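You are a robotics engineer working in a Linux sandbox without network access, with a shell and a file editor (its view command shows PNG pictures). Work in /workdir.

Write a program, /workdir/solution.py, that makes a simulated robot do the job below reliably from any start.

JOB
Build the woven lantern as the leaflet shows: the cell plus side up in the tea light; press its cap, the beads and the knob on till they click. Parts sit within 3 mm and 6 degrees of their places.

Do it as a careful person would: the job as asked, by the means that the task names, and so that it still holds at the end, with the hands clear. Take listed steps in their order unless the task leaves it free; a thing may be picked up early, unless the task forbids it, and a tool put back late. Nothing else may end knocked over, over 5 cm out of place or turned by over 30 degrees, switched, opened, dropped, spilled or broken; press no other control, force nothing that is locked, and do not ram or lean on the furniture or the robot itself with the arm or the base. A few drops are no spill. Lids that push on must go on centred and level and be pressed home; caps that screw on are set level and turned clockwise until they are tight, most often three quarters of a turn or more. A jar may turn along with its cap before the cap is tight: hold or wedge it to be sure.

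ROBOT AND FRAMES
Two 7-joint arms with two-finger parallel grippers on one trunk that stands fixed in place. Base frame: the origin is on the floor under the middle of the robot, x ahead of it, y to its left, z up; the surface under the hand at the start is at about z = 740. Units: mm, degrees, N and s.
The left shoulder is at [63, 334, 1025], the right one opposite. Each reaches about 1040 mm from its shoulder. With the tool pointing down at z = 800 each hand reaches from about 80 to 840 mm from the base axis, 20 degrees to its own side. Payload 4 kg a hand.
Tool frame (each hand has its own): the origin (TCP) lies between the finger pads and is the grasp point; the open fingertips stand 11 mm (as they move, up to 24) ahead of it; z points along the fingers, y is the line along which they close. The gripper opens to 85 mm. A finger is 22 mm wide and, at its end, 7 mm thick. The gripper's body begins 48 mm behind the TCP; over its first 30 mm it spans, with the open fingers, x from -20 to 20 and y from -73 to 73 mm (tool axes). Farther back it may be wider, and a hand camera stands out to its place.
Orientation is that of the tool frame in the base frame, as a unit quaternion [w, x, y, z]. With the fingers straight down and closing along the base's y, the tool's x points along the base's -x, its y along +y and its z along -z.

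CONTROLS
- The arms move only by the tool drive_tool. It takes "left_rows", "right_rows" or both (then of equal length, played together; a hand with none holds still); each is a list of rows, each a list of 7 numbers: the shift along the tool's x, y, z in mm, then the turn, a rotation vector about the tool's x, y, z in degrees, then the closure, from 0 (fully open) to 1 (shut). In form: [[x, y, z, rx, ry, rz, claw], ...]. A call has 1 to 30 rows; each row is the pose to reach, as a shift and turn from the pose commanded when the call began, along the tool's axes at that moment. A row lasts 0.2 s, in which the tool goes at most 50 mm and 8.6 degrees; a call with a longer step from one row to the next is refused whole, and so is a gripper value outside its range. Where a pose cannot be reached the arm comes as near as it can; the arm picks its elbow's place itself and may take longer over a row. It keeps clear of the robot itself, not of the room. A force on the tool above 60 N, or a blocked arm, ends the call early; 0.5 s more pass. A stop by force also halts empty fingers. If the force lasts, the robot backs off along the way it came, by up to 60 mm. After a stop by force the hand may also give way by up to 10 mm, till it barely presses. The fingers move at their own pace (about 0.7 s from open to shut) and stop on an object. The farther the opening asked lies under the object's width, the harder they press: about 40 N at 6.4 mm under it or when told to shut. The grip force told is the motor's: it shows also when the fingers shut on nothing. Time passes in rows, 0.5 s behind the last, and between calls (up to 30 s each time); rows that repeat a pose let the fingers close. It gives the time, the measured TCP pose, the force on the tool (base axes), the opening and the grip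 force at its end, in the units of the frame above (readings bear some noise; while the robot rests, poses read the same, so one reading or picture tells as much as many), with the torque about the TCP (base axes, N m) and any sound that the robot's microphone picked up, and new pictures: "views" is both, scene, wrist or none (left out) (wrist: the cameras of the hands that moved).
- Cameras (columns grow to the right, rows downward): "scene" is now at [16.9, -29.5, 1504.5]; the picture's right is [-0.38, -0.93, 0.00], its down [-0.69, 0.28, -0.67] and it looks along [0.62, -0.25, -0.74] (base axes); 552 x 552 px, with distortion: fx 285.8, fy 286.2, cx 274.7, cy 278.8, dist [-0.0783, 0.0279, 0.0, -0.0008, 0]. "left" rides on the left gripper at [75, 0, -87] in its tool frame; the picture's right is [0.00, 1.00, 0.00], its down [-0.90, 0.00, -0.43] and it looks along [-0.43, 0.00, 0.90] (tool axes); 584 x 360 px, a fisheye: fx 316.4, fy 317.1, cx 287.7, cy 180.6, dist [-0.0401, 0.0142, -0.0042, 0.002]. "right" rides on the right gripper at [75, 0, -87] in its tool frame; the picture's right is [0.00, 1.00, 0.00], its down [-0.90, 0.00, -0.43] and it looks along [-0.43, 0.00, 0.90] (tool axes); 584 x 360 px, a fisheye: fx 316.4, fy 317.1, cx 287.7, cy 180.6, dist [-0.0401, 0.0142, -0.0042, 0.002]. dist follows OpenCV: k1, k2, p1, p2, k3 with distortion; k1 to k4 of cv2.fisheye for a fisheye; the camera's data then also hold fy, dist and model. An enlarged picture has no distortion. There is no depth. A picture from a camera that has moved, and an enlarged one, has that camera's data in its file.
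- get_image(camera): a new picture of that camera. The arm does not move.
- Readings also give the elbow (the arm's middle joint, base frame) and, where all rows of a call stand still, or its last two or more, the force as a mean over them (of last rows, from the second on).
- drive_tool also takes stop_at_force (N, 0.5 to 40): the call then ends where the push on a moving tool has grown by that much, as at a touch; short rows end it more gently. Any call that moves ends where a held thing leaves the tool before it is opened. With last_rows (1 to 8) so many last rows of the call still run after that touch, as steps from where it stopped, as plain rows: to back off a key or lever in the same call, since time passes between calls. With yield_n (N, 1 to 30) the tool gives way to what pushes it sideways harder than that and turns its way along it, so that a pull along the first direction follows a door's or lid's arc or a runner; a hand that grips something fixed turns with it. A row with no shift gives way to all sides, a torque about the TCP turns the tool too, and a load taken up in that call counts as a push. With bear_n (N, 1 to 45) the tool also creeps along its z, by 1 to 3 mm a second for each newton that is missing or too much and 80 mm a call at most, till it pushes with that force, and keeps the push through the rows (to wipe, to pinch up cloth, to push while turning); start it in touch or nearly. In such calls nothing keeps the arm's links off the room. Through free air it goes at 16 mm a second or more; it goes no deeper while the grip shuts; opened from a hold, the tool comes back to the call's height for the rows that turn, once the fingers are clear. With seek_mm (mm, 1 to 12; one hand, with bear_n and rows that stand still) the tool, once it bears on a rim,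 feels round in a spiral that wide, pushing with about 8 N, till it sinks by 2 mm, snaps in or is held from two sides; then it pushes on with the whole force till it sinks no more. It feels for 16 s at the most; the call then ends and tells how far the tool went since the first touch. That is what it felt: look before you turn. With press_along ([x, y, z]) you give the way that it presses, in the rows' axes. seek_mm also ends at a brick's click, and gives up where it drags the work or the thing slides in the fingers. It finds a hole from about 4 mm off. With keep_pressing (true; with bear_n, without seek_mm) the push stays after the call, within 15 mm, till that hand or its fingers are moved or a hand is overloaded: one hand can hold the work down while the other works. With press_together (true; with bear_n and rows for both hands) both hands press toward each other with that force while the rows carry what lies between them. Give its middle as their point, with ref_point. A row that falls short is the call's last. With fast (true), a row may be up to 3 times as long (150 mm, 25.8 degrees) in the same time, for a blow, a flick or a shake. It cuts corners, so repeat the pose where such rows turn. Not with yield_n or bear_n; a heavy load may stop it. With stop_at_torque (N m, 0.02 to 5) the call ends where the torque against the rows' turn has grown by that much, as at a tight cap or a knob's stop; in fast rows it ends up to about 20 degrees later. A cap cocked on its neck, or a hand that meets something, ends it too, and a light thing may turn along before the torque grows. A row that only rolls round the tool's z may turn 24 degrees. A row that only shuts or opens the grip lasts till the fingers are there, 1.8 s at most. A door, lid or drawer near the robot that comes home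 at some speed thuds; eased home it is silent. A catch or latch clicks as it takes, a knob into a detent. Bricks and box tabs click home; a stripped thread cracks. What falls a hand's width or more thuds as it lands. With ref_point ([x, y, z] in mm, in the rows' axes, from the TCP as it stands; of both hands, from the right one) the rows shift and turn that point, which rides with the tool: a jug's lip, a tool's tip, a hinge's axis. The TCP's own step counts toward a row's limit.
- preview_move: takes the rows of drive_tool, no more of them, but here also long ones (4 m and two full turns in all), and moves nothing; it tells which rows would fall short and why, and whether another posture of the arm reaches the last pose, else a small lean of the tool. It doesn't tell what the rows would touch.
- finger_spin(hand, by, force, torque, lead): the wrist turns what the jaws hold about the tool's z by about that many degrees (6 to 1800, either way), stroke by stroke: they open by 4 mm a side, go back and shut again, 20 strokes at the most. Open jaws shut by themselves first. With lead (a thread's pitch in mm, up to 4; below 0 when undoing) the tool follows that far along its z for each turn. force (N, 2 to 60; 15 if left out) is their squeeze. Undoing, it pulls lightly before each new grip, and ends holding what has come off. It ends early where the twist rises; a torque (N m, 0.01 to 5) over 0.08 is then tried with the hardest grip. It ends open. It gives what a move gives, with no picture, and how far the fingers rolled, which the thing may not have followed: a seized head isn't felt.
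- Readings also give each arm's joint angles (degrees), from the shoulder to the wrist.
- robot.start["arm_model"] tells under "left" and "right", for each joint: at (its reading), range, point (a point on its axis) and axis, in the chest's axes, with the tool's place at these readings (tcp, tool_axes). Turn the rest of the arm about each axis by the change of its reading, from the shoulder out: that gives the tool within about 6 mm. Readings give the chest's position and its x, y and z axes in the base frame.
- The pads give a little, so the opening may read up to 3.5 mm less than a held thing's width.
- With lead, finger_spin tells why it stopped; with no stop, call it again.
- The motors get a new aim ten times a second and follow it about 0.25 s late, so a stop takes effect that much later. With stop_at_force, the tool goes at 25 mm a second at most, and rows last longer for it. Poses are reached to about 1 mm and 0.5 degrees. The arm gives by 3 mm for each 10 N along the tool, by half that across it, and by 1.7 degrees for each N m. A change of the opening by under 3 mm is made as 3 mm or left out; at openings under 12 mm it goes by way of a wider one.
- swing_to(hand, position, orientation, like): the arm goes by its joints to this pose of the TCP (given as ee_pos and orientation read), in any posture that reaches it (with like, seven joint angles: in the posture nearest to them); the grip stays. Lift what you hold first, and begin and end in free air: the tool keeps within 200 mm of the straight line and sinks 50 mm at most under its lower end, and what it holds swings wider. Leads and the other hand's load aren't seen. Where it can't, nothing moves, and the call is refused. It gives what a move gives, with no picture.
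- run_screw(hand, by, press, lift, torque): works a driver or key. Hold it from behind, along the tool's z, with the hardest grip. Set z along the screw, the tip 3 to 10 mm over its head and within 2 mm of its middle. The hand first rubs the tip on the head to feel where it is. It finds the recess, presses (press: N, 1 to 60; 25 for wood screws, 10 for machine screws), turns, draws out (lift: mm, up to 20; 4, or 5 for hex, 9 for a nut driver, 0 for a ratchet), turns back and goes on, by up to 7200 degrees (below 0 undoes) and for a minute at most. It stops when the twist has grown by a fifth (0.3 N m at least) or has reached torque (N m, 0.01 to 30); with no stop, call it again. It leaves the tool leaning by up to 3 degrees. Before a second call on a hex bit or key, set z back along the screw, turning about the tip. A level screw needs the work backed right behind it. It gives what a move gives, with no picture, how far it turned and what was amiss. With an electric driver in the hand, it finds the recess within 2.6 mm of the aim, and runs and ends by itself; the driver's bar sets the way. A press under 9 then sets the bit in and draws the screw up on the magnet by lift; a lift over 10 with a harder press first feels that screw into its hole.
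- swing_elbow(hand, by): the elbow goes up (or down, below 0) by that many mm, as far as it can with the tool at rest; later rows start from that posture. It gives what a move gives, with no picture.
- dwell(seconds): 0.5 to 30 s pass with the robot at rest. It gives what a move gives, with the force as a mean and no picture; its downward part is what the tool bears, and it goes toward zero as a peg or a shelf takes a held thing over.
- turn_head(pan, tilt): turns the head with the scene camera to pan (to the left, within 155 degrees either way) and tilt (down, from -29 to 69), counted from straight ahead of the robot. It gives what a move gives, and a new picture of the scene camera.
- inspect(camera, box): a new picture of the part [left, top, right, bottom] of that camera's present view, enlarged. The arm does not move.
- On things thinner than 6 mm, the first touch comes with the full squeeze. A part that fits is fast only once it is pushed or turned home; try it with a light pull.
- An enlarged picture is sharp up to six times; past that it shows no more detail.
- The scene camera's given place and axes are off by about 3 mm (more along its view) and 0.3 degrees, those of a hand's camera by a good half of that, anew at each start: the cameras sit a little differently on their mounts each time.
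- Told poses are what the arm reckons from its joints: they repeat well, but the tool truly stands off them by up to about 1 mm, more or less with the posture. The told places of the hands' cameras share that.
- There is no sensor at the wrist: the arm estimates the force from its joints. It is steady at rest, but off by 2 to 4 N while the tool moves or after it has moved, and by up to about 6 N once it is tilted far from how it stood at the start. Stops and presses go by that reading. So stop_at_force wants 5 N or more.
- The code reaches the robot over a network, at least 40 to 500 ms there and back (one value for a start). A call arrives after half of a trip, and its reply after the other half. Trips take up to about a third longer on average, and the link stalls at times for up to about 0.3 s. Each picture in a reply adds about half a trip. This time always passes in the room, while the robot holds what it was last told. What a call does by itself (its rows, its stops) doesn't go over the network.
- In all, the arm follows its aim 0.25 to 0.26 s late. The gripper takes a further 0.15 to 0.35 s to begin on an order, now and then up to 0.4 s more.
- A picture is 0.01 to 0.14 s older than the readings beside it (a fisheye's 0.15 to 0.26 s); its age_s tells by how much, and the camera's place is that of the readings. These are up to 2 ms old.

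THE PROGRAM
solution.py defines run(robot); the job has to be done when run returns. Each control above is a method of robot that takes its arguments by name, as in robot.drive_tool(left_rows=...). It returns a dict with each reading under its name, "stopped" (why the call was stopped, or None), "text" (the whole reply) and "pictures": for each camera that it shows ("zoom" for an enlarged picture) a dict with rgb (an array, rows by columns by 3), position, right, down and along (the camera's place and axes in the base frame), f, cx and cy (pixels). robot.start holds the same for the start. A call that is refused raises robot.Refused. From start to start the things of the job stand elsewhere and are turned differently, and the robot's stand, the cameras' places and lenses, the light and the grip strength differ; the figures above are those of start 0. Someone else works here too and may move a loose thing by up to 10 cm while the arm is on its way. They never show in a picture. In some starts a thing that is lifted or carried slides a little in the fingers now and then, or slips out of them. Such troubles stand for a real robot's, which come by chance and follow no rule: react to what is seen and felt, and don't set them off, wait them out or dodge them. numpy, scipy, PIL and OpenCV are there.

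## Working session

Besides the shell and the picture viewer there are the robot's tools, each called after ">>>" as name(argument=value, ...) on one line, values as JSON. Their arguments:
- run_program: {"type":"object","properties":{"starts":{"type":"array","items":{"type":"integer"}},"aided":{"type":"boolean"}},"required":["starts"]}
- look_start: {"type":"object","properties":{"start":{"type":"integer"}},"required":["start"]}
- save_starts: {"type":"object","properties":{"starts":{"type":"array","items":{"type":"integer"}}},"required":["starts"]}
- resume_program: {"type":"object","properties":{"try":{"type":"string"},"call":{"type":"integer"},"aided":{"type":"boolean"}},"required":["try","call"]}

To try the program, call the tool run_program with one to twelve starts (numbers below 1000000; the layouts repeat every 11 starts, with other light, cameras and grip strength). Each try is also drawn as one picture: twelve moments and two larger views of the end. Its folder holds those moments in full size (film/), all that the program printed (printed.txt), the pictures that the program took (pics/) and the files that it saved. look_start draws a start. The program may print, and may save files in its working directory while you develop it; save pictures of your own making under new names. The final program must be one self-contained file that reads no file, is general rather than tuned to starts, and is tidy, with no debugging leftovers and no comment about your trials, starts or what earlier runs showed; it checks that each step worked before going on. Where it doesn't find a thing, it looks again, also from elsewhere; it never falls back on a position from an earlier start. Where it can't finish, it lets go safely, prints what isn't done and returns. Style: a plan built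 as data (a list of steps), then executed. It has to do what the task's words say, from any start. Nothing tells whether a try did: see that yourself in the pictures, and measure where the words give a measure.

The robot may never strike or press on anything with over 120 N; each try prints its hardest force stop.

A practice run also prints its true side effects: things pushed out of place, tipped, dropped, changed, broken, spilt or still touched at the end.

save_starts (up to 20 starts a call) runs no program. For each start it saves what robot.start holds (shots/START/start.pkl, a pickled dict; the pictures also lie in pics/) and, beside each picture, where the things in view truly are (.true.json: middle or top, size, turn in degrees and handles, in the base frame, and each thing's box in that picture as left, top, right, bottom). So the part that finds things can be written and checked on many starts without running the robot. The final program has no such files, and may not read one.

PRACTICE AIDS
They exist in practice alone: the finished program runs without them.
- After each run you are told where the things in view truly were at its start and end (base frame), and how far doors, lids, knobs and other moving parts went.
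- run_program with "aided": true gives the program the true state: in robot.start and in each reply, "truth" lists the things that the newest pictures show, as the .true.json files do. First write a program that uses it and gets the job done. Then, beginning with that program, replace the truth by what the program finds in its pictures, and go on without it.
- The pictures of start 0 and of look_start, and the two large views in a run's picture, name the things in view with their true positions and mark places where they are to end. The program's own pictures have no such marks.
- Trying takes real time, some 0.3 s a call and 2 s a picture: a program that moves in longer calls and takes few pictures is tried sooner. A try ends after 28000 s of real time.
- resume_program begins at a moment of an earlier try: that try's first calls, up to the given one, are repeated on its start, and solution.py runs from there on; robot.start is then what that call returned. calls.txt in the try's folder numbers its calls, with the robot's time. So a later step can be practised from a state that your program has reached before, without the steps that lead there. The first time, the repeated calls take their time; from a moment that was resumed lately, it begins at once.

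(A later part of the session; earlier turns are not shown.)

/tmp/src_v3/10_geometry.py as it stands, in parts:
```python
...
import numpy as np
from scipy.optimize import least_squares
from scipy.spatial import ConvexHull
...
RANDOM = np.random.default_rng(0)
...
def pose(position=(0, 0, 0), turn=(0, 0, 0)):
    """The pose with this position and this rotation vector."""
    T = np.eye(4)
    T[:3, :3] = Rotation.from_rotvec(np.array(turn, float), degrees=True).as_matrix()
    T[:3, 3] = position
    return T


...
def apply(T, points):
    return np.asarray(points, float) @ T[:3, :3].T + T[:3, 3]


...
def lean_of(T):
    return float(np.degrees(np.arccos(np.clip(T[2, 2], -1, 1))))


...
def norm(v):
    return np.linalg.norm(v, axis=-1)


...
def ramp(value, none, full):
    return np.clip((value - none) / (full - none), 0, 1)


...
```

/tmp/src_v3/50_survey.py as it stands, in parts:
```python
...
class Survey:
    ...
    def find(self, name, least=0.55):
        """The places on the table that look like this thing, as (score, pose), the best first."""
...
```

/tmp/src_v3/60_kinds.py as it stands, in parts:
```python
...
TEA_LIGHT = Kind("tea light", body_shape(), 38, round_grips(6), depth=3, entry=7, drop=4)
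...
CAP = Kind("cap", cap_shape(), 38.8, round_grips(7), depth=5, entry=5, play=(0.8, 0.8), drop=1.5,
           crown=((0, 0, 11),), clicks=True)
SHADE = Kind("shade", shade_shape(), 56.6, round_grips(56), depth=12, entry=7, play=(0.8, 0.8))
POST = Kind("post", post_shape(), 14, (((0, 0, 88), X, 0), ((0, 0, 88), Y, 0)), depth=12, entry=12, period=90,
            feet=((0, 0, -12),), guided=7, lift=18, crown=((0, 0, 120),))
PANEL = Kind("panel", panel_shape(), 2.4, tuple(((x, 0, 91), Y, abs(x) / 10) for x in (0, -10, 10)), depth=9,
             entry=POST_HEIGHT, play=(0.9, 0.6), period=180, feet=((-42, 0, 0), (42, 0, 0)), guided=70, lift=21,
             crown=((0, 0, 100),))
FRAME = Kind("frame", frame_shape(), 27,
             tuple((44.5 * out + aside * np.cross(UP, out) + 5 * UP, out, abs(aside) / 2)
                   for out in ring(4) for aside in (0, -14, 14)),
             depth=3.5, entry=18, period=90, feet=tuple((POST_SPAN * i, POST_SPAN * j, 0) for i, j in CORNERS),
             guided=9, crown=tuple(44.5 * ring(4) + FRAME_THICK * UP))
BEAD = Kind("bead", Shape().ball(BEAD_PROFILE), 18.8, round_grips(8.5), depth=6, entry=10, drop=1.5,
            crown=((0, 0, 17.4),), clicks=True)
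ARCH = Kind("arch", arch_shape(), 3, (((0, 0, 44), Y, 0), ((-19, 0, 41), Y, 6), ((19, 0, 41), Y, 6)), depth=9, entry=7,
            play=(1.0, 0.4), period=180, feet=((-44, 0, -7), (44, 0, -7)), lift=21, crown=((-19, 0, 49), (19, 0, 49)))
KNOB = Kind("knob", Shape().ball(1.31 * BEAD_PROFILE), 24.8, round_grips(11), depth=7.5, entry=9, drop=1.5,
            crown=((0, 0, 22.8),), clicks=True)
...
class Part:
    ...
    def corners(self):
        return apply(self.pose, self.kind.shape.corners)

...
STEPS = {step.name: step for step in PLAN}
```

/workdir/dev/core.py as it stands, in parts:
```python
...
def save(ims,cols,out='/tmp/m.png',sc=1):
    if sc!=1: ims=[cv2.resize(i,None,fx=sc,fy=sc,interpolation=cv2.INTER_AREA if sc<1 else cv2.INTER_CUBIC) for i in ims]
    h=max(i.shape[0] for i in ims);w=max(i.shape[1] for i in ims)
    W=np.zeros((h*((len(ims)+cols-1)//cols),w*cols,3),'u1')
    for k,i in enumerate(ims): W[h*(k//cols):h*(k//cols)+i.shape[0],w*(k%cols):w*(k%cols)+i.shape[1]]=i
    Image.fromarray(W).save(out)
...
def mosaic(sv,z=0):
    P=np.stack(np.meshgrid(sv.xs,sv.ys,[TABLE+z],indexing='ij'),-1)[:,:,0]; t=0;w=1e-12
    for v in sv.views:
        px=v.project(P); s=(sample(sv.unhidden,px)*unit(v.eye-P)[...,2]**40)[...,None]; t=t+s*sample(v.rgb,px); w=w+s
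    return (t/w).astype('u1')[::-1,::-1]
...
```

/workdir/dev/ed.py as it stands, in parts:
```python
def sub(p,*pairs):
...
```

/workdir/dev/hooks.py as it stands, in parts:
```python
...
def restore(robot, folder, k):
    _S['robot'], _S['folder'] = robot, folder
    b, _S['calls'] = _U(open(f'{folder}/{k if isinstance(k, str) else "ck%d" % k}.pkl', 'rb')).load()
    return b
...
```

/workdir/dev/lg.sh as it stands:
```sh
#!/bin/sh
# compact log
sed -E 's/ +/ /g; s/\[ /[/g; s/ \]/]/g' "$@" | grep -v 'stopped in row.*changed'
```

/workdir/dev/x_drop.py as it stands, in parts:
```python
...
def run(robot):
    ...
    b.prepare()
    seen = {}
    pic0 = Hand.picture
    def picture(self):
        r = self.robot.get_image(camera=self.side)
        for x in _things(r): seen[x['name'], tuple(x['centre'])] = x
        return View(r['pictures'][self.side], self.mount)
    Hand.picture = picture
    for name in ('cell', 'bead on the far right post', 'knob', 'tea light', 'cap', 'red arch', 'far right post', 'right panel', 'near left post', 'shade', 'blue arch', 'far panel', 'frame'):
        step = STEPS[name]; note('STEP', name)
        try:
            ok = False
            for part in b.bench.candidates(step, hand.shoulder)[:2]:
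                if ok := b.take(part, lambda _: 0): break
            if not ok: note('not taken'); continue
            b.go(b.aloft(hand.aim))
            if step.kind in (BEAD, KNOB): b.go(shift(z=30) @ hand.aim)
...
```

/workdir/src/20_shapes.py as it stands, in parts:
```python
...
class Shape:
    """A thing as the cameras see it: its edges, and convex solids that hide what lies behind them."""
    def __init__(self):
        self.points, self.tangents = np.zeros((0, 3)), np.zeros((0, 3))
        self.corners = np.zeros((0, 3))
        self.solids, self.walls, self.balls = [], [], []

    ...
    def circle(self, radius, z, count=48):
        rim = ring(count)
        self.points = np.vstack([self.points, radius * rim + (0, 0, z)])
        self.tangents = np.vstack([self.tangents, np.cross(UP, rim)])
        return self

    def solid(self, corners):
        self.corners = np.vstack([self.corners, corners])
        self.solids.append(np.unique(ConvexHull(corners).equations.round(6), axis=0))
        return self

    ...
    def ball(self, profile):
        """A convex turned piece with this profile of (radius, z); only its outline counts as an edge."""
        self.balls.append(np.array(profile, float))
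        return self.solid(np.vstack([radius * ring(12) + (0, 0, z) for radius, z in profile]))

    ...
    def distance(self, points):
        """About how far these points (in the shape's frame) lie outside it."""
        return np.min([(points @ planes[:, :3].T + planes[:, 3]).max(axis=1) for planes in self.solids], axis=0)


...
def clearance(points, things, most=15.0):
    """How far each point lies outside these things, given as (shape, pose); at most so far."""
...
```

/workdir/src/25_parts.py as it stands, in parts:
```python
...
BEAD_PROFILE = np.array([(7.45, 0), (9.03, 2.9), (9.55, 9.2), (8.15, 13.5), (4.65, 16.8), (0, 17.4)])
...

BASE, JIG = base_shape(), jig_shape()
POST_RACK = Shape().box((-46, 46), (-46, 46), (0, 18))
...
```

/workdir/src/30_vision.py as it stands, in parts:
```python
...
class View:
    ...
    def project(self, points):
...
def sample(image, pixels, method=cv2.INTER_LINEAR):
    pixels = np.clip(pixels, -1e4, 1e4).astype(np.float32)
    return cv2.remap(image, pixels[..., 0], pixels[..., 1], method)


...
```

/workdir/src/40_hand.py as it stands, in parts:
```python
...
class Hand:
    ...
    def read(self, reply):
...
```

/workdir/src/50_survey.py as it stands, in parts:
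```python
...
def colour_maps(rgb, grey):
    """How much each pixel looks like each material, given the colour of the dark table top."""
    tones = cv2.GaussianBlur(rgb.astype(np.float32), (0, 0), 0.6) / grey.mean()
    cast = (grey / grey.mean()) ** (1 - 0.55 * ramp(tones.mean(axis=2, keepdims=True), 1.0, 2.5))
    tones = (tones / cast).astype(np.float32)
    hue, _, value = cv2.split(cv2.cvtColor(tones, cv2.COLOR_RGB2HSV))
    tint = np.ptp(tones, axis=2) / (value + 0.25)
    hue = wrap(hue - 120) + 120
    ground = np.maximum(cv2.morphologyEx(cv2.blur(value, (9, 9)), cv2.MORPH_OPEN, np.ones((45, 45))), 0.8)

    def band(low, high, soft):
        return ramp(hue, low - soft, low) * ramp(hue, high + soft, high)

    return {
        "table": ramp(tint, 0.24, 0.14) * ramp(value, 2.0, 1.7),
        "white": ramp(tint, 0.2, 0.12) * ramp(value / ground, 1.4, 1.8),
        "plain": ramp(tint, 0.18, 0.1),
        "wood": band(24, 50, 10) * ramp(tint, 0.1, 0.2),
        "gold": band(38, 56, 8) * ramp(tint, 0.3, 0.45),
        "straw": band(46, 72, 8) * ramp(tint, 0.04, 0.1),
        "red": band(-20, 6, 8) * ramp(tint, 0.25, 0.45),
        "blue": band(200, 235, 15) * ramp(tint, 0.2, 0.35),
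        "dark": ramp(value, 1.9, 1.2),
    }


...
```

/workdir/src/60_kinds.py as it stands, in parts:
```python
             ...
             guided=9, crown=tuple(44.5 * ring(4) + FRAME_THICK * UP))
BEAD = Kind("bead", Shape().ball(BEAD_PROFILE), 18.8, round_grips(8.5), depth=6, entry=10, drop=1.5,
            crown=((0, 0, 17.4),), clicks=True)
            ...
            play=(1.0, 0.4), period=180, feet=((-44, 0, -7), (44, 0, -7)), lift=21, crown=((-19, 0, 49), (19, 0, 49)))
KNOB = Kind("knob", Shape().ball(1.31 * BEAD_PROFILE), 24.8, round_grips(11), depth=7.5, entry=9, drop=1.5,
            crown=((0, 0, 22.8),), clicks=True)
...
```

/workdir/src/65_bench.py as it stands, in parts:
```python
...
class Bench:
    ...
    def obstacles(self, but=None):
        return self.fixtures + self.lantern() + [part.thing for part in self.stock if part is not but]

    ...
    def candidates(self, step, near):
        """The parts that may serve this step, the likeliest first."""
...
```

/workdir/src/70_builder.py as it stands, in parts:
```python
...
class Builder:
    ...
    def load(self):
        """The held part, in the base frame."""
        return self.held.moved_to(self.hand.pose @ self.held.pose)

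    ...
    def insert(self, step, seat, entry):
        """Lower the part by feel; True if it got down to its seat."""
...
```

>>> run_program(starts=[0,1,3,5], aided=true)

```text
start 0: the program ran to its end; ended at 709 s after 444 calls; force stops 0; side effects: none; picture: runs/028_start0/film.png
truly, at the start (base frame, mm): tea light body middle [575.0, -280.0, 747.0], turned -9.0 degrees; coin cell middle [520.0, -227.0, 756.0], turned -90.0 degrees; paper shade middle [625.0, -165.0, 775.0], turned -63.0 degrees; grooved post middle [718.0, -140.0, 812.0], turned -90.0 degrees; grooved post middle [772.0, -140.0, 812.0], turned -90.0 degrees; grooved post middle [718.0, -194.0, 812.0], turned -90.0 degrees; grooved post middle [772.0, -194.0, 812.0], turned -90.0 degrees; red woven panel middle [617.0, -627.0, 795.0], turned -90.0 degrees; blue woven panel middle [663.0, -627.0, 795.0], turned -90.0 degrees; red woven panel middle [755.0, -627.0, 795.0], turned -90.0 degrees; blue woven panel middle [709.0, -627.0, 795.0], turned -90.0 degrees; top frame middle [764.0, -377.0, 744.0], turned 2.0 degrees; red card arch middle [525.0, -627.0, 774.0], turned -90.0 degrees; blue card arch middle [571.0, -627.0, 778.0], turned -90.0 degrees; flame cap middle [670.0, -258.0, 755.0], turned -49.0 degrees; gold bead middle [463.0, -468.0, 749.0], turned -97.0 degrees
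truly, at the end (base frame, mm): tea light body middle [602.0, -229.0, 747.0], turned -34.0 degrees; coin cell middle [577.0, -330.0, 742.0], turned -92.0 degrees; paper shade middle [617.0, -152.0, 768.0], turned 4.0 degrees; grooved post middle [629.0, -271.0, 747.0], turned -120.0 degrees; grooved post middle [772.0, -140.0, 812.0], turned -90.0 degrees; grooved post middle [672.0, -134.0, 752.0], turned -87.0 degrees; grooved post middle [772.0, -194.0, 812.0], turned -90.0 degrees; red woven panel middle [616.0, -627.0, 795.0], turned -90.0 degrees; blue woven panel middle [664.0, -623.0, 783.0], turned -90.0 degrees; red woven panel middle [645.0, -537.0, 763.0], turned -88.0 degrees; blue woven panel middle [710.0, -627.0, 795.0], turned -90.0 degrees; top frame middle [751.0, -372.0, 744.0], turned 1.0 degrees; red card arch middle [635.0, -503.0, 755.0], turned -31.0 degrees; blue card arch middle [646.0, -517.0, 754.0], turned -97.0 degrees; flame cap middle [667.0, -257.0, 755.0], turned -30.0 degrees; gold bead middle [463.0, -468.0, 749.0], turned -97.0 degrees

start 1: the program ran to its end; ended at 621 s after 390 calls; force stops 0; side effects: none; picture: runs/028_start1/film.png
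truly, at the start (base frame, mm): tea light body middle [383.0, -488.0, 747.0], turned 124.0 degrees; coin cell middle [520.0, -277.0, 756.0], turned -90.0 degrees; paper shade middle [638.0, -217.0, 775.0], turned 109.0 degrees; grooved post middle [718.0, -191.0, 812.0], turned -90.0 degrees; grooved post middle [772.0, -191.0, 812.0], turned -90.0 degrees; grooved post middle [718.0, -245.0, 812.0], turned -90.0 degrees; grooved post middle [772.0, -245.0, 812.0], turned -90.0 degrees; red woven panel middle [616.0, -677.0, 795.0], turned -90.0 degrees; blue woven panel middle [662.0, -678.0, 795.0], turned -90.0 degrees; red woven panel middle [754.0, -677.0, 795.0], turned -90.0 degrees; blue woven panel middle [708.0, -677.0, 795.0], turned -90.0 degrees; top frame middle [772.0, -465.0, 744.0], turned -87.0 degrees; red card arch middle [525.0, -677.0, 774.0], turned -90.0 degrees; blue card arch middle [571.0, -677.0, 778.0], turned -90.0 degrees; flame cap middle [457.0, -297.0, 755.0], turned 105.0 degrees; gold bead middle [603.0, -326.0, 749.0], turned -35.0 degrees
truly, at the end (base frame, mm): tea light body middle [383.0, -489.0, 747.0], turned 137.0 degrees; coin cell middle [494.0, -254.0, 742.0], turned -105.0 degrees; paper shade middle [550.0, -186.0, 768.0], turned 150.0 degrees; grooved post middle [693.0, -106.0, 757.0], turned 155.0 degrees; grooved post middle [772.0, -191.0, 812.0], turned -90.0 degrees; grooved post middle [718.0, -244.0, 812.0], turned -91.0 degrees; grooved post middle [772.0, -245.0, 812.0], turned -90.0 degrees; red woven panel middle [616.0, -678.0, 797.0], turned -90.0 degrees; blue woven panel middle [664.0, -662.0, 783.0], turned -90.0 degrees; red woven panel middle [754.0, -677.0, 795.0], turned -90.0 degrees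; blue woven panel middle [710.0, -678.0, 795.0], turned -90.0 degrees; top frame middle [773.0, -446.0, 744.0], turned -96.0 degrees; red card arch middle [546.0, -503.0, 769.0], turned 90.0 degrees; blue card arch middle [582.0, -638.0, 763.0], turned -84.0 degrees; flame cap middle [435.0, -274.0, 751.0], turned 2.0 degrees; gold bead middle [546.0, -355.0, 749.0], turned -27.0 degrees

start 3: the program ran to its end; ended at 735 s after 440 calls; force stops 0; side effects: none; picture: runs/028_start3/film.png
truly, at the start (base frame, mm): tea light body middle [572.0, -309.0, 747.0], turned -95.0 degrees; coin cell middle [520.0, -227.0, 756.0], turned -90.0 degrees; paper shade middle [640.0, -211.0, 775.0], turned -71.0 degrees; grooved post middle [718.0, -141.0, 812.0], turned -90.0 degrees; grooved post middle [772.0, -141.0, 812.0], turned -90.0 degrees; grooved post middle [718.0, -195.0, 812.0], turned -90.0 degrees; grooved post middle [772.0, -195.0, 812.0], turned -90.0 degrees; red woven panel middle [616.0, -627.0, 795.0], turned -90.0 degrees; blue woven panel middle [662.0, -628.0, 795.0], turned -90.0 degrees; red woven panel middle [754.0, -627.0, 795.0], turned -90.0 degrees; blue woven panel middle [708.0, -627.0, 795.0], turned -90.0 degrees; top frame middle [755.0, -481.0, 744.0], turned 161.0 degrees; red card arch middle [525.0, -627.0, 774.0], turned -90.0 degrees; blue card arch middle [571.0, -627.0, 778.0], turned -90.0 degrees; flame cap middle [489.0, -166.0, 755.0], turned 83.0 degrees; gold bead middle [493.0, -373.0, 749.0], turned -122.0 degrees
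truly, at the end (base frame, mm): tea light body middle [580.0, -295.0, 747.0], turned -94.0 degrees; coin cell middle [593.0, -328.0, 743.0], turned 91.0 degrees; paper shade middle [453.0, -337.0, 768.0], turned -94.0 degrees; grooved post middle [664.0, -279.0, 747.0], turned -14.0 degrees; grooved post middle [772.0, -141.0, 812.0], turned -90.0 degrees; grooved post middle [746.0, -350.0, 747.0], turned -139.0 degrees; grooved post middle [772.0, -195.0, 812.0], turned -90.0 degrees; red woven panel middle [617.0, -627.0, 795.0], turned -90.0 degrees; blue woven panel middle [621.0, -619.0, 812.0], turned -90.0 degrees; red woven panel middle [665.0, -526.0, 767.0], turned -87.0 degrees; blue woven panel middle [708.0, -627.0, 795.0], turned -90.0 degrees; top frame middle [749.0, -477.0, 757.0], turned 161.0 degrees; red card arch middle [493.0, -617.0, 755.0], turned -89.0 degrees; blue card arch middle [664.0, -513.0, 765.0], turned 47.0 degrees; flame cap middle [489.0, -166.0, 755.0], turned 93.0 degrees; gold bead middle [493.0, -373.0, 749.0], turned -122.0 degrees

start 5: the program ran to its end; ended at 704 s after 417 calls; force stops 0; side effects: none; picture: runs/028_start5/film.png
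truly, at the start (base frame, mm): tea light body middle [702.0, -305.0, 747.0], turned 15.0 degrees; coin cell middle [520.0, -227.0, 756.0], turned -90.0 degrees; paper shade middle [343.0, -356.0, 775.0], turned 143.0 degrees; grooved post middle [718.0, -140.0, 812.0], turned -90.0 degrees; grooved post middle [772.0, -140.0, 812.0], turned -90.0 degrees; grooved post middle [718.0, -194.0, 812.0], turned -90.0 degrees; grooved post middle [772.0, -194.0, 812.0], turned -90.0 degrees; red woven panel middle [617.0, -627.0, 795.0], turned -90.0 degrees; blue woven panel middle [663.0, -627.0, 795.0], turned -90.0 degrees; red woven panel middle [755.0, -627.0, 795.0], turned -90.0 degrees; blue woven panel middle [709.0, -627.0, 795.0], turned -90.0 degrees; top frame middle [775.0, -404.0, 744.0], turned -87.0 degrees; red card arch middle [525.0, -627.0, 774.0], turned -90.0 degrees; blue card arch middle [571.0, -627.0, 778.0], turned -90.0 degrees; flame cap middle [493.0, -292.0, 755.0], turned 167.0 degrees; gold bead middle [487.0, -509.0, 749.0], turned -125.0 degrees
truly, at the end (base frame, mm): tea light body middle [735.0, -307.0, 747.0], turned -88.0 degrees; coin cell middle [495.0, -215.0, 745.0], turned -141.0 degrees; paper shade middle [399.0, -368.0, 775.0], turned 140.0 degrees; grooved post middle [632.0, -324.0, 763.0], turned -90.0 degrees; grooved post middle [772.0, -140.0, 812.0], turned -90.0 degrees; grooved post middle [700.0, -360.0, 747.0], turned 83.0 degrees; grooved post middle [772.0, -194.0, 812.0], turned -90.0 degrees; red woven panel middle [616.0, -627.0, 795.0], turned -90.0 degrees; blue woven panel middle [578.0, -509.0, 766.0], turned -151.0 degrees; red woven panel middle [755.0, -627.0, 795.0], turned -90.0 degrees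; blue woven panel middle [709.0, -627.0, 795.0], turned -90.0 degrees; top frame middle [725.0, -417.0, 759.0], turned -87.0 degrees; red card arch middle [610.0, -515.0, 741.0], turned 14.0 degrees; blue card arch middle [539.0, -617.0, 764.0], turned -91.0 degrees; flame cap middle [520.0, -298.0, 751.0], turned 58.0 degrees; gold bead middle [487.0, -509.0, 749.0], turned -125.0 degrees
```

```bash
cd /workdir && for s in 0 1 3 5; do dev/lg.sh runs/028_start$s/log.txt | grep -E 'DROP|TROUBLE|not taken' | sed -E "s/\.0\b//g; s/^ ?[0-9]+ [0-9]+ //; s/ on the far right post//; s/DROP //; s/$/ s$s/; s/[],()[]//g; s/\. / /g"; done | sort
```

```text
TROUBLE the panel has slipped out of the fingers s5
TROUBLE the panel is stuck s1
bead 553 -367 940 463 -468 749 -97 0 740 757 s0
bead 627 -510 940 546 -355 749 -27 0 740 757 s1
bead 666 -354 941 487 -509 749 -125 0 740 757 s5
bead 686 -414 940 493 -373 749 -122 0 740 757 s3
blue arch 584 -632 933 582 -638 763 -85 90 762 765 s1
blue arch 593 -553 933 539 -617 764 -91 92 761 768 s5
blue arch 602 -524 932 635 -498 759 26 72 739 779 s3
blue arch 622 -465 933 646 -517 754 -97 99 732 776 s0
cap 493 -333 911 435 -274 751 2 132 720 782 s1
cap 526 -235 911 489 -166 755 93 0 740 771 s3
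cap 571 -365 911  s5
cap 658 -307 911 659 -252 755 -18 0 740 771 s0
cell 542 -317 903 494 -254 742 -105 0 740 745 s1
cell 558 -295 903 495 -215 745 -141 170 739 750 s5
cell 603 -377 903 577 -330 742 -92 0 740 745 s0
cell 616 -404 902 592 -326 743 91 180 740 745 s3
far panel 675 -440 950 660 -510 757 -93 88 740 775 s3
far panel 686 -474 950 645 -537 763 -88 90 762 765 s0
far right post 679 -290 988 672 -134 752 -83 84 739 766 s0
far right post 693 -346 988 746 -350 747 -139 90 740 754 s3
far right post 699 -311 988 700 -360 747 83 90 740 754 s5
far right post 709 -294 988 718 -244 812 -91 0 746 878 s1
frame 644 -454 904 725 -417 759 -87 15 740 779 s5
frame 683 -470 904 749 -477 757 161 12 740 774 s3
frame 716 -403 904 751 -372 744 1 0 740 748 s0
frame 729 -478 904 773 -446 744 -96 0 740 748 s1
knob 462 -238 943  s3
knob 576 -424 943  s5
knob 673 -485 943  s0
near left post 608 -328 988 632 -324 763 -90 74 737 788 s5
near left post 643 -271 988 629 -271 747 -120 90 740 754 s0
near left post 657 -241 989 664 -279 747 -14 90 740 754 s3
near left post 692 -233 988 693 -106 757 155 90 750 764 s1
not taken s1
red arch 560 -552 933 493 -617 755 -89 118 740 770 s3
red arch 575 -571 933 546 -503 769 90 169 731 807 s1
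red arch 576 -523 934 635 -499 755 -30 112 731 780 s0
red arch 590 -492 934  s5
right panel 632 -616 950 664 -661 783 -90 65 761 805 s1
right panel 634 -512 951 578 -509 766 -151 88 762 770 s5
right panel 639 -544 950 631 -618 808 -90 22 762 855 s3
right panel 647 -575 950 634 -622 808 -90 25 762 854 s0
shade 454 -381 935 399 -368 775 140 0 740 810 s5
shade 628 -277 934 617 -152 768 4 90 731 806 s0
shade 630 -331 935 453 -337 768 -94 90 729 808 s3
shade 630 -356 935 550 -186 768 150 90 729 808 s1
tea light 469 -480 909 383 -489 747 137 0 740 754 s1
tea light 604 -375 909 580 -295 747 -95 0 740 754 s3
tea light 622 -405 908 610 -231 747 -37 0 740 754 s0
tea light 673 -348 910  s5
```

```bash
cd /workdir && cat > /tmp/a.py <<'EOF'
exec(open('/workdir/dev/core.py').read())
ims=[]
for s in (0,1,3,5):
    F=f'/workdir/runs/028_start{s}'
    for tag in ('cell','bead_on_the_far_right_post','tea_light'):
        b=restore(None,F,'drop_'+tag); sv=b.bench.survey
        print(s,tag[:5],[(round(q,2),*T[:2,3].round().astype(int).tolist()) for q,T in sv.find('bead',.6)],[(round(q,2),*T[:2,3].round().astype(int).tolist()) for q,T in sv.find('knob',.6)])
    b=restore(None,F,'drop_frame'); ims.append(mosaic(b.bench.survey,15)[:,40:440])
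save(ims,2,sc=1.7)
EOF
python3 /tmp/a.py
```

```text
0 cell [(0.96, 438, -270), (0.92, 526, -428), (0.92, 454, -378), (0.91, 466, -470), (0.66, 608, -180), (0.63, 536, -228), (0.62, 570, -358)] [(0.95, 704, -524)]
0 bead_ [(0.95, 480, -300), (0.93, 526, -428), (0.92, 466, -470), (0.91, 454, -378), (0.6, 536, -228)] [(0.94, 704, -524)]
0 tea_l [(0.95, 480, -300), (0.93, 526, -428), (0.93, 466, -470), (0.91, 454, -378), (0.61, 534, -234)] [(0.94, 704, -526)]
1 cell [(0.96, 603, -323), (0.94, 527, -503), (0.9, 495, -435), (0.9, 447, -521), (0.63, 619, -233), (0.62, 685, -525), (0.61, 567, -407)] [(0.87, 725, -797), (0.64, 723, -781)]
1 bead_ [(0.95, 547, -353), (0.89, 495, -435), (0.89, 447, -521), (0.63, 621, -235)] [(0.88, 725, -795)]
1 tea_l [(0.95, 547, -353), (0.91, 495, -435), (0.9, 447, -521), (0.62, 623, -237), (0.62, 567, -407), (0.6, 685, -525)] [(0.9, 725, -795)]
3 cell [(0.95, 713, -331), (0.94, 561, -521), (0.92, 493, -373), (0.89, 451, -459), (0.61, 531, -227), (0.61, 517, -217)] [(0.96, 409, -177)]
3 bead_ [(0.95, 713, -331), (0.94, 561, -521), (0.92, 493, -373), (0.91, 451, -459), (0.61, 525, -219), (0.61, 529, -235), (0.61, 623, -231)] [(0.97, 409, -177)]
3 tea_l [(0.96, 713, -331), (0.95, 561, -521), (0.91, 493, -373), (0.87, 451, -459), (0.61, 565, -359), (0.61, 623, -231), (0.61, 567, -479)] [(0.97, 409, -177)]
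5 cell [(0.96, 653, -175), (0.95, 747, -251), (0.94, 487, -509), (0.93, 459, -393), (0.75, 317, -351), (0.66, 327, -335), (0.65, 531, -235), (0.63, 685, -479)] [(0.95, 395, -447)]
5 bead_ [(0.96, 749, -251), (0.93, 487, -509), (0.92, 459, -393), (0.84, 523, -289), (0.77, 317, -353), (0.68, 329, -335), (0.62, 567, -359), (0.61, 323, -369)] [(0.94, 395, -447)]
5 tea_l [(0.95, 747, -251), (0.93, 487, -509), (0.93, 459, -393), (0.85, 523, -289), (0.78, 317, -351), (0.69, 333, -331), (0.65, 519, -215), (0.63, 321, -367)] []
```

View /tmp/m.png

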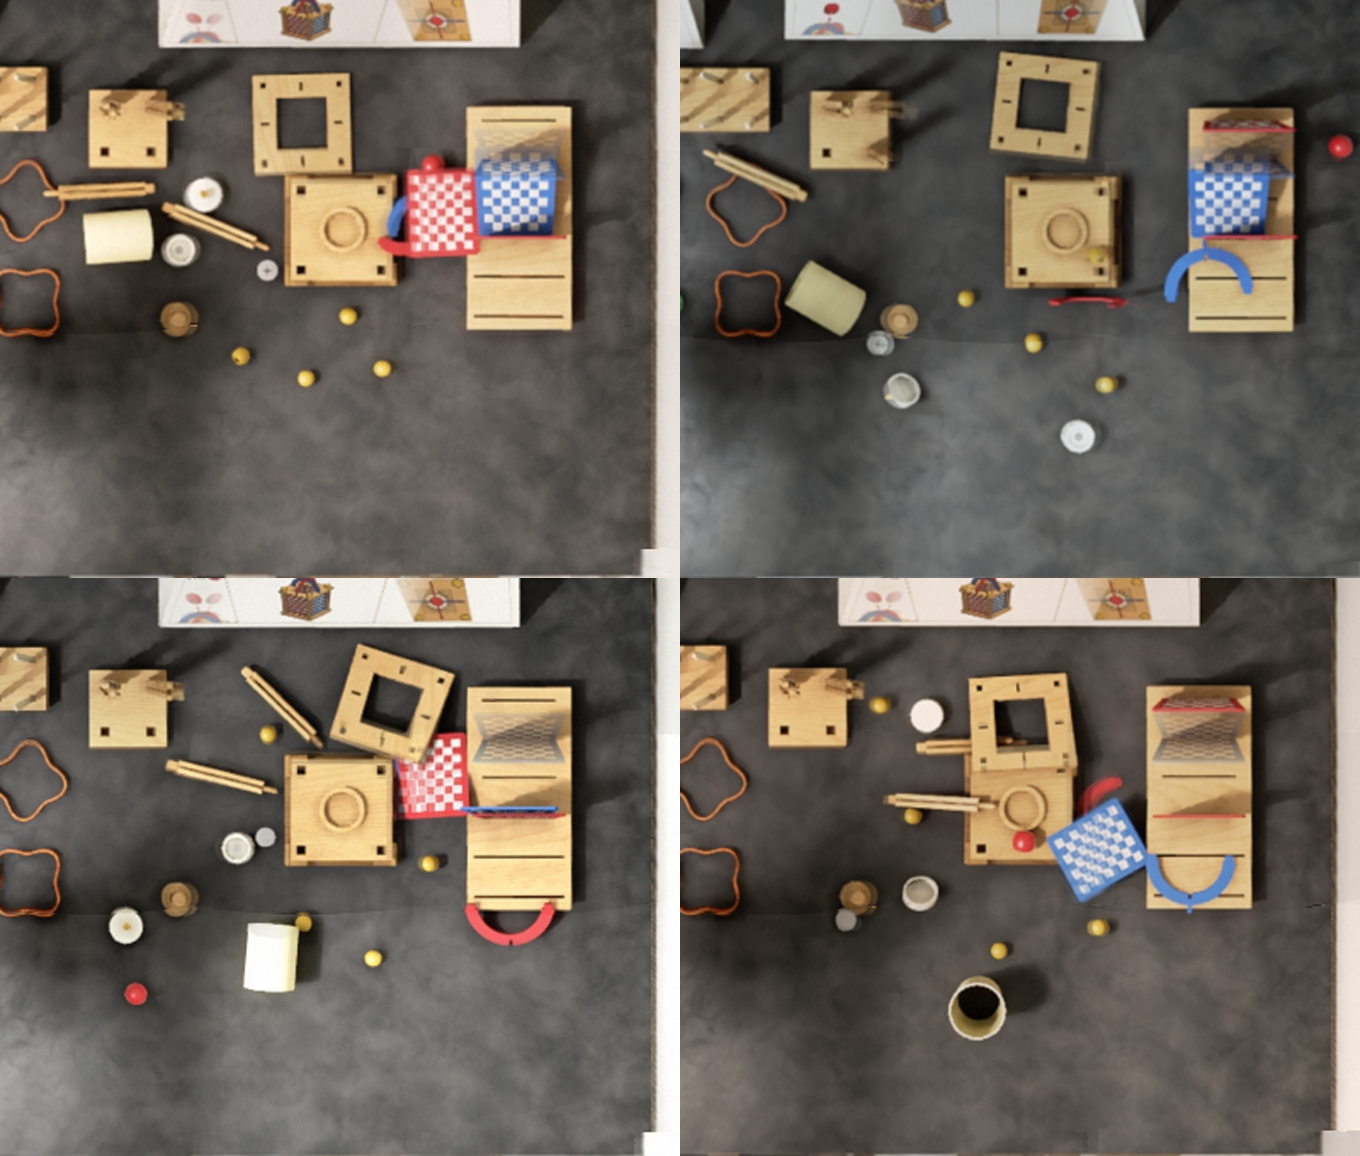

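```bash
cd /workdir
cat > /tmp/e.py <<'EOF'
import sys; sys.path.insert(0,'/workdir/dev')
from ed import sub
sub('src/20_shapes.py','''        self.solids, self.walls, self.balls = [], [], []''','''        self.hulls, self.solids, self.walls, self.balls = [], [], [], []''',
'''        self.corners = np.vstack([self.corners, corners])
''','''        self.corners = np.vstack([self.corners, corners])
        self.hulls.append(corners)
''')
sub('src/50_survey.py','''        "plain": ramp(tint, 0.18, 0.1),
''','''        "pale": ramp(tint, 0.2, 0.12) * ramp(value, 1.3, 1.7) * ramp(ground, 1.6, 2.2),
        "plain": ramp(tint, 0.18, 0.1),
''')
sub('src/25_parts.py','''BASE, JIG =''','''def bead_shape(scale):
    """Origin: the middle of its flat side, which has the hole."""
    return Shape().ball(scale * BEAD_PROFILE).circle(3.2, 0, 24)


BASE, JIG =''')
sub('src/60_kinds.py','Shape().ball(BEAD_PROFILE)','bead_shape(1)','Shape().ball(1.31 * BEAD_PROFILE)','bead_shape(1.31)')
EOF
python3 /tmp/e.py
cat > src/62_strays.py <<'EOF'
# ---------------------------------------------------------------- finding a part that has fallen, however it lies

MATERIALS = {TEA_LIGHT: ("white", "pale"), CELL: ("white", "pale"), CAP: ("white", "pale"), SHADE: ("straw", "white"),
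             POST: ("wood",), PANEL: ("white", "pale"), FRAME: ("wood",), BEAD: ("gold",), ARCH: (), KNOB: ("red",)}


class Evidence:
    """For the room around a place: how well the survey's pictures allow that a part's material is there."""

    CELL = 3.0

    def __init__(self, survey, part, known, table):
        self.origin = np.array([*part.pose[:2, 3] - 270, table - 6])
        grid = self.origin + self.CELL * np.stack(np.meshgrid(*map(np.arange, (180, 180, 66)), indexing="ij"), axis=-1)
        points = grid.reshape(-1, 66, 3)
        seen, allowed = [], 1.0
        for view, colours in zip(survey.views, survey.colours):
            material = np.max([colours[name] for name in (*MATERIALS[part.kind], part.colour) if name], axis=0)
            material = cv2.morphologyEx(material.astype(np.float32), cv2.MORPH_CLOSE, np.ones((5, 5))) * survey.unhidden
            covered = 1 - survey.unhidden
            for shape, T in known:
                for hull in shape.hulls:
                    cv2.fillConvexPoly(covered, cv2.convexHull(view.project(apply(T, hull)).astype(np.int32)), 1)
            pixels = np.clip(view.project(points), 0, np.array(covered.shape[::-1]) - 1)
            seen.append(sample(material, pixels))
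            allowed = np.minimum(allowed, sample(np.maximum(material, covered), pixels))
        self.grid = (allowed * np.sort(seen, axis=0)[-3:].mean(axis=0)).reshape(grid.shape[:3])
        filled = self.grid > 0.05
        self.grid[filled] *= (clearance(grid[filled], known) > 0) & (grid[filled][:, 2] > table - 1)

    def at(self, points, blur):
        return map_coordinates(gaussian_filter(self.grid, blur), np.moveaxis(points - self.origin, -1, 0) / self.CELL, order=1)


def likely_poses(evidence, shape):
    """Poses in which the shape is filled with its material and has none around it, as (score, pose), the best first."""
    low, high = shape.corners.min(axis=0), shape.corners.max(axis=0)
    cloud = RANDOM.uniform(low - 8, high + 8, (20000, 3))
    gap = shape.distance(cloud)
    middle = cloud[gap < 0].mean(axis=0)
    probes = np.vstack([cloud[gap < 0][:70], cloud[(gap > 4) & (gap < 8)][:70]]) - middle

    def scores(places, turns, blur):
        points = places[:, None] + probes @ turns.as_matrix().transpose(0, 2, 1)
        inside, around = evidence.at(points, blur).reshape(-1, 2, 70).mean(axis=2).T
        return inside * (1 - around)

    count, cells = 60000, np.argwhere(evidence.grid >= 0.5 * evidence.grid.max())
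    angles = RANDOM.uniform(0, 360, (count, 3))
    angles[::2, :2] = 90 * (angles[::2, :2] // 90)
    turns = Rotation.from_euler("zxz", angles, degrees=True)
    places = evidence.origin + evidence.CELL * RANDOM.choice(cells, count) - turns.apply(RANDOM.choice(probes[:70], count))
    order = np.argsort(-scores(places, turns, 1.0))
    best = order[np.sort(np.unique(places[order] // 12, axis=0, return_index=True)[1])[:120]]
    for step in np.geomspace(6, 0.7, 16):
        parents = np.repeat(best, 50)
        change = step * RANDOM.normal(size=(len(parents), 6)) * (np.arange(len(parents)) % 50 / 50)[:, None]
        places = places[parents] + change[:, :3]
        turns = Rotation.from_rotvec(change[:, 3:] / probes.std()) * turns[parents]
        merit = scores(places, turns, step / 6)
        best = merit.reshape(-1, 50).argmax(axis=1) + 50 * np.arange(len(best))
    found = []
    for k in best[np.argsort(-merit[best])]:
        if all(norm(places[k] - apply(T, middle)) > 14 for _, T in found):
            found.append((merit[k], pose(places[k], turns[k].as_rotvec(degrees=True)) @ pose(-middle)))
    return found


EOF
sed -i 's/^from scipy.optimize/from scipy.ndimage import gaussian_filter, map_coordinates\nfrom scipy.optimize/' src/10_geometry.py
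cat > dev/t_locate.py <<'EOF'
exec(open('/workdir/dev/core.py').read())
note=lambda *a:None
ORDER=('cell', 'bead on the far right post', 'knob', 'tea light', 'cap', 'red arch', 'far right post', 'right panel', 'near left post', 'shade', 'blue arch', 'far panel', 'frame')
def cases(starts,only=None):
    for s in starts:
        F=f'/workdir/runs/028_start{s}'
        for name in ORDER:
            tag='drop_'+name.replace(' ','_')
            if os.path.exists(f'{F}/{tag}.pkl') and (not only or STEPS[name].kind.name in only):
                yield s,name,restore(None,F,tag),json.load(open(f'{F}/{tag}.json'))
def known_of(b,name):
    loose=[p.thing for n in ('frame','shade','cap','tea light') if n!=name for p in b.bench.candidates(STEPS[n],0)[:1]]
    return [t for t in b.bench.obstacles() if hasattr(t[0],'hulls')]+loose
if __name__=='__main__':
  for s,name,b,truth in cases(map(int,sys.argv[1].split(',')),sys.argv[2:]):
    t=time.time(); kind=b.lost.kind; known=known_of(b,name)
    E=Evidence(b.bench.survey,b.lost,known,b.bench.table); t1=time.time()
    found=likely_poses(E,kind.shape); c=(kind.shape.corners.min(0)+kind.shape.corners.max(0))/2
    pickle.dump(found,open(f'/tmp/lk_{s}_{name}.pkl','wb'))
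    print(name[:14],f's{s}',' | '.join('%.2f %d %d %d t%d'%(q,*apply(T,c),lean_of(T)) for q,T in found[:3]),'(%.0f+%.0f s)'%(t1-t,time.time()-t1),flush=True)
EOF
(OMP_NUM_THREADS=1 python3 dev/t_locate.py 0,1 > /tmp/l1.txt 2>&1 & OMP_NUM_THREADS=1 python3 dev/t_locate.py 3,5 > /tmp/l2.txt 2>&1; wait); sort /tmp/l1.txt /tmp/l2.txt | cut -c1-120
```

```text
bead on the fa s0 0.88 480 -299 747 t125 | 0.83 525 -428 746 t107 | 0.80 465 -470 746 t104 (5+2 s)
bead on the fa s1 0.82 597 -504 772 t145 | 0.79 546 -353 746 t58 | 0.65 494 -435 745 t128 (6+2 s)
bead on the fa s3 0.92 561 -521 746 t117 | 0.84 714 -331 747 t97 | 0.69 492 -375 746 t94 (6+2 s)
bead on the fa s5 0.93 521 -289 748 t128 | 0.87 747 -251 747 t120 | 0.83 486 -509 746 t147 (6+2 s)
blue arch s0 0.71 642 -518 753 t106 | 0.63 631 -529 748 t99 | 0.62 616 -639 810 t90 (5+2 s)
blue arch s1 0.71 577 -633 763 t85 | 0.64 676 -621 829 t86 | 0.62 572 -621 763 t85 (5+2 s)
blue arch s3 0.82 637 -502 756 t76 | 0.66 707 -636 815 t37 | 0.65 624 -514 752 t84 (5+2 s)
blue arch s5 0.70 544 -614 765 t88 | 0.66 546 -529 786 t137 | 0.65 545 -531 771 t151 (6+2 s)
cap s0 0.79 662 -253 739 t165 | 0.79 908 -253 756 t101 | 0.77 926 -222 759 t77 (5+2 s)
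cap s1 0.88 433 -272 753 t111 | 0.71 384 -482 766 t2 | 0.55 287 -454 911 t93 (5+2 s)
cap s3 0.78 583 -295 767 t11 | 0.69 487 -160 756 t28 | 0.55 286 -444 931 t11 (5+2 s)
cap s5 0.83 724 -281 765 t15 | 0.77 521 -302 746 t137 | 0.72 522 -314 768 t81 (5+2 s)
cell s0 0.87 579 -327 747 t129 | 0.84 579 -280 757 t167 | 0.84 665 -267 761 t99 (5+2 s)
cell s1 0.92 493 -251 746 t44 | 0.89 462 -302 759 t66 | 0.88 387 -486 760 t51 (5+2 s)
cell s3 0.85 495 -173 760 t84 | 0.85 589 -323 748 t73 | 0.82 846 -360 750 t101 (5+2 s)
cell s5 0.94 701 -299 761 t138 | 0.88 496 -299 761 t116 | 0.88 493 -213 745 t36 (5+2 s)
far panel s0 0.58 601 -527 777 t103 | 0.56 640 -482 807 t20 | 0.53 686 -510 783 t87 (5+2 s)
far panel s3 0.66 843 -355 769 t103 | 0.65 836 -335 819 t106 | 0.64 836 -385 814 t37 (5+2 s)
far right post s0 0.82 771 -422 755 t86 | 0.82 674 -139 747 t88 | 0.81 674 -133 748 t94 (5+2 s)
far right post s1 0.86 726 -456 756 t89 | 0.82 820 -469 756 t90 | 0.80 628 -475 859 t92 (5+2 s)
far right post s3 0.91 747 -349 746 t89 | 0.80 735 -518 755 t90 | 0.79 767 -438 755 t90 (5+2 s)
far right post s5 0.86 785 -448 755 t90 | 0.85 565 -574 770 t90 | 0.81 701 -375 747 t89 (5+3 s)
frame s0 0.66 619 -411 770 t179 | 0.65 630 -421 771 t177 | 0.64 646 -412 770 t2 (4+2 s)
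frame s1 0.86 772 -446 745 t179 | 0.68 614 -462 771 t178 | 0.66 628 -462 770 t2 (4+3 s)
frame s3 0.71 747 -476 745 t2 | 0.68 620 -411 769 t178 | 0.68 714 -626 767 t179 (4+2 s)
frame s5 0.67 690 -638 768 t179 | 0.64 682 -621 768 t179 | 0.64 630 -415 771 t178 (4+3 s)
knob s0 0.94 702 -525 752 t5 | 0.55 756 -591 796 t65 | 0.50 756 -658 823 t166 (5+2 s)
knob s3 0.96 407 -176 750 t2 (5+2 s)
knob s5 0.85 588 -419 777 t29 | 0.51 753 -591 794 t104 | 0.45 753 -653 818 t34 (5+2 s)
near left post s0 0.85 721 -389 756 t89 | 0.83 675 -114 747 t86 | 0.79 780 -336 755 t89 (5+2 s)
near left post s1 0.77 694 -100 749 t92 | 0.77 764 -420 754 t90 | 0.77 683 -124 752 t81 (5+2 s)
near left post s3 0.89 751 -342 747 t91 | 0.83 648 -367 825 t10 | 0.81 765 -437 754 t89 (5+3 s)
near left post s5 0.83 700 -366 747 t92 | 0.78 757 -69 791 t175 | 0.77 827 -406 755 t88 (5+3 s)
red arch s0 0.83 639 -498 754 t111 | 0.77 653 -500 752 t108 | 0.72 627 -486 762 t99 (5+2 s)
red arch s1 0.84 545 -499 765 t171 | 0.78 546 -511 773 t142 | 0.76 546 -488 770 t164 (5+3 s)
red arch s3 0.82 491 -617 754 t123 | 0.72 495 -604 756 t118 | 0.65 497 -630 756 t111 (5+2 s)
red arch s5 0.82 609 -514 742 t87 | 0.64 598 -522 742 t90 | 0.63 625 -516 743 t94 (5+2 s)
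right panel s0 0.57 781 -765 836 t22 | 0.57 800 -840 785 t176 | 0.54 764 -760 848 t61 (5+2 s)
right panel s1 0.67 670 -660 765 t90 | 0.65 670 -675 764 t90 | 0.64 667 -621 803 t85 (5+2 s)
right panel s3 0.73 841 -336 785 t70 | 0.72 842 -316 784 t13 | 0.71 839 -337 802 t172 (5+3 s)
right panel s5 0.60 844 -340 776 t95 | 0.57 761 -763 847 t27 | 0.57 775 -763 841 t159 (5+2 s)
shade s0 0.55 620 -160 791 t12 | 0.54 619 -152 764 t93 | 0.54 619 -164 774 t172 (5+2 s)
shade s1 0.58 558 -171 765 t45 | 0.56 529 -193 763 t86 | 0.55 544 -198 764 t90 (5+2 s)
shade s3 0.48 737 -178 786 t91 | 0.46 733 -170 770 t132 | 0.45 460 -340 767 t88 (4+2 s)
shade s5 0.77 399 -367 773 t177 | 0.64 399 -369 797 t6 | 0.64 398 -366 756 t178 (5+2 s)
tea light s0 0.84 612 -229 749 t15 | 0.79 672 -257 758 t4 | 0.76 853 -607 755 t92 (5+2 s)
tea light s1 0.88 383 -485 745 t167 | 0.82 457 -292 754 t166 | 0.66 717 -654 922 t15 (5+2 s)
tea light s3 0.85 581 -292 751 t128 | 0.82 848 -411 755 t98 | 0.81 854 -607 751 t97 (5+2 s)
tea light s5 0.87 719 -279 746 t174 | 0.79 850 -600 756 t92 | 0.74 493 -288 759 t22 (5+2 s)
```

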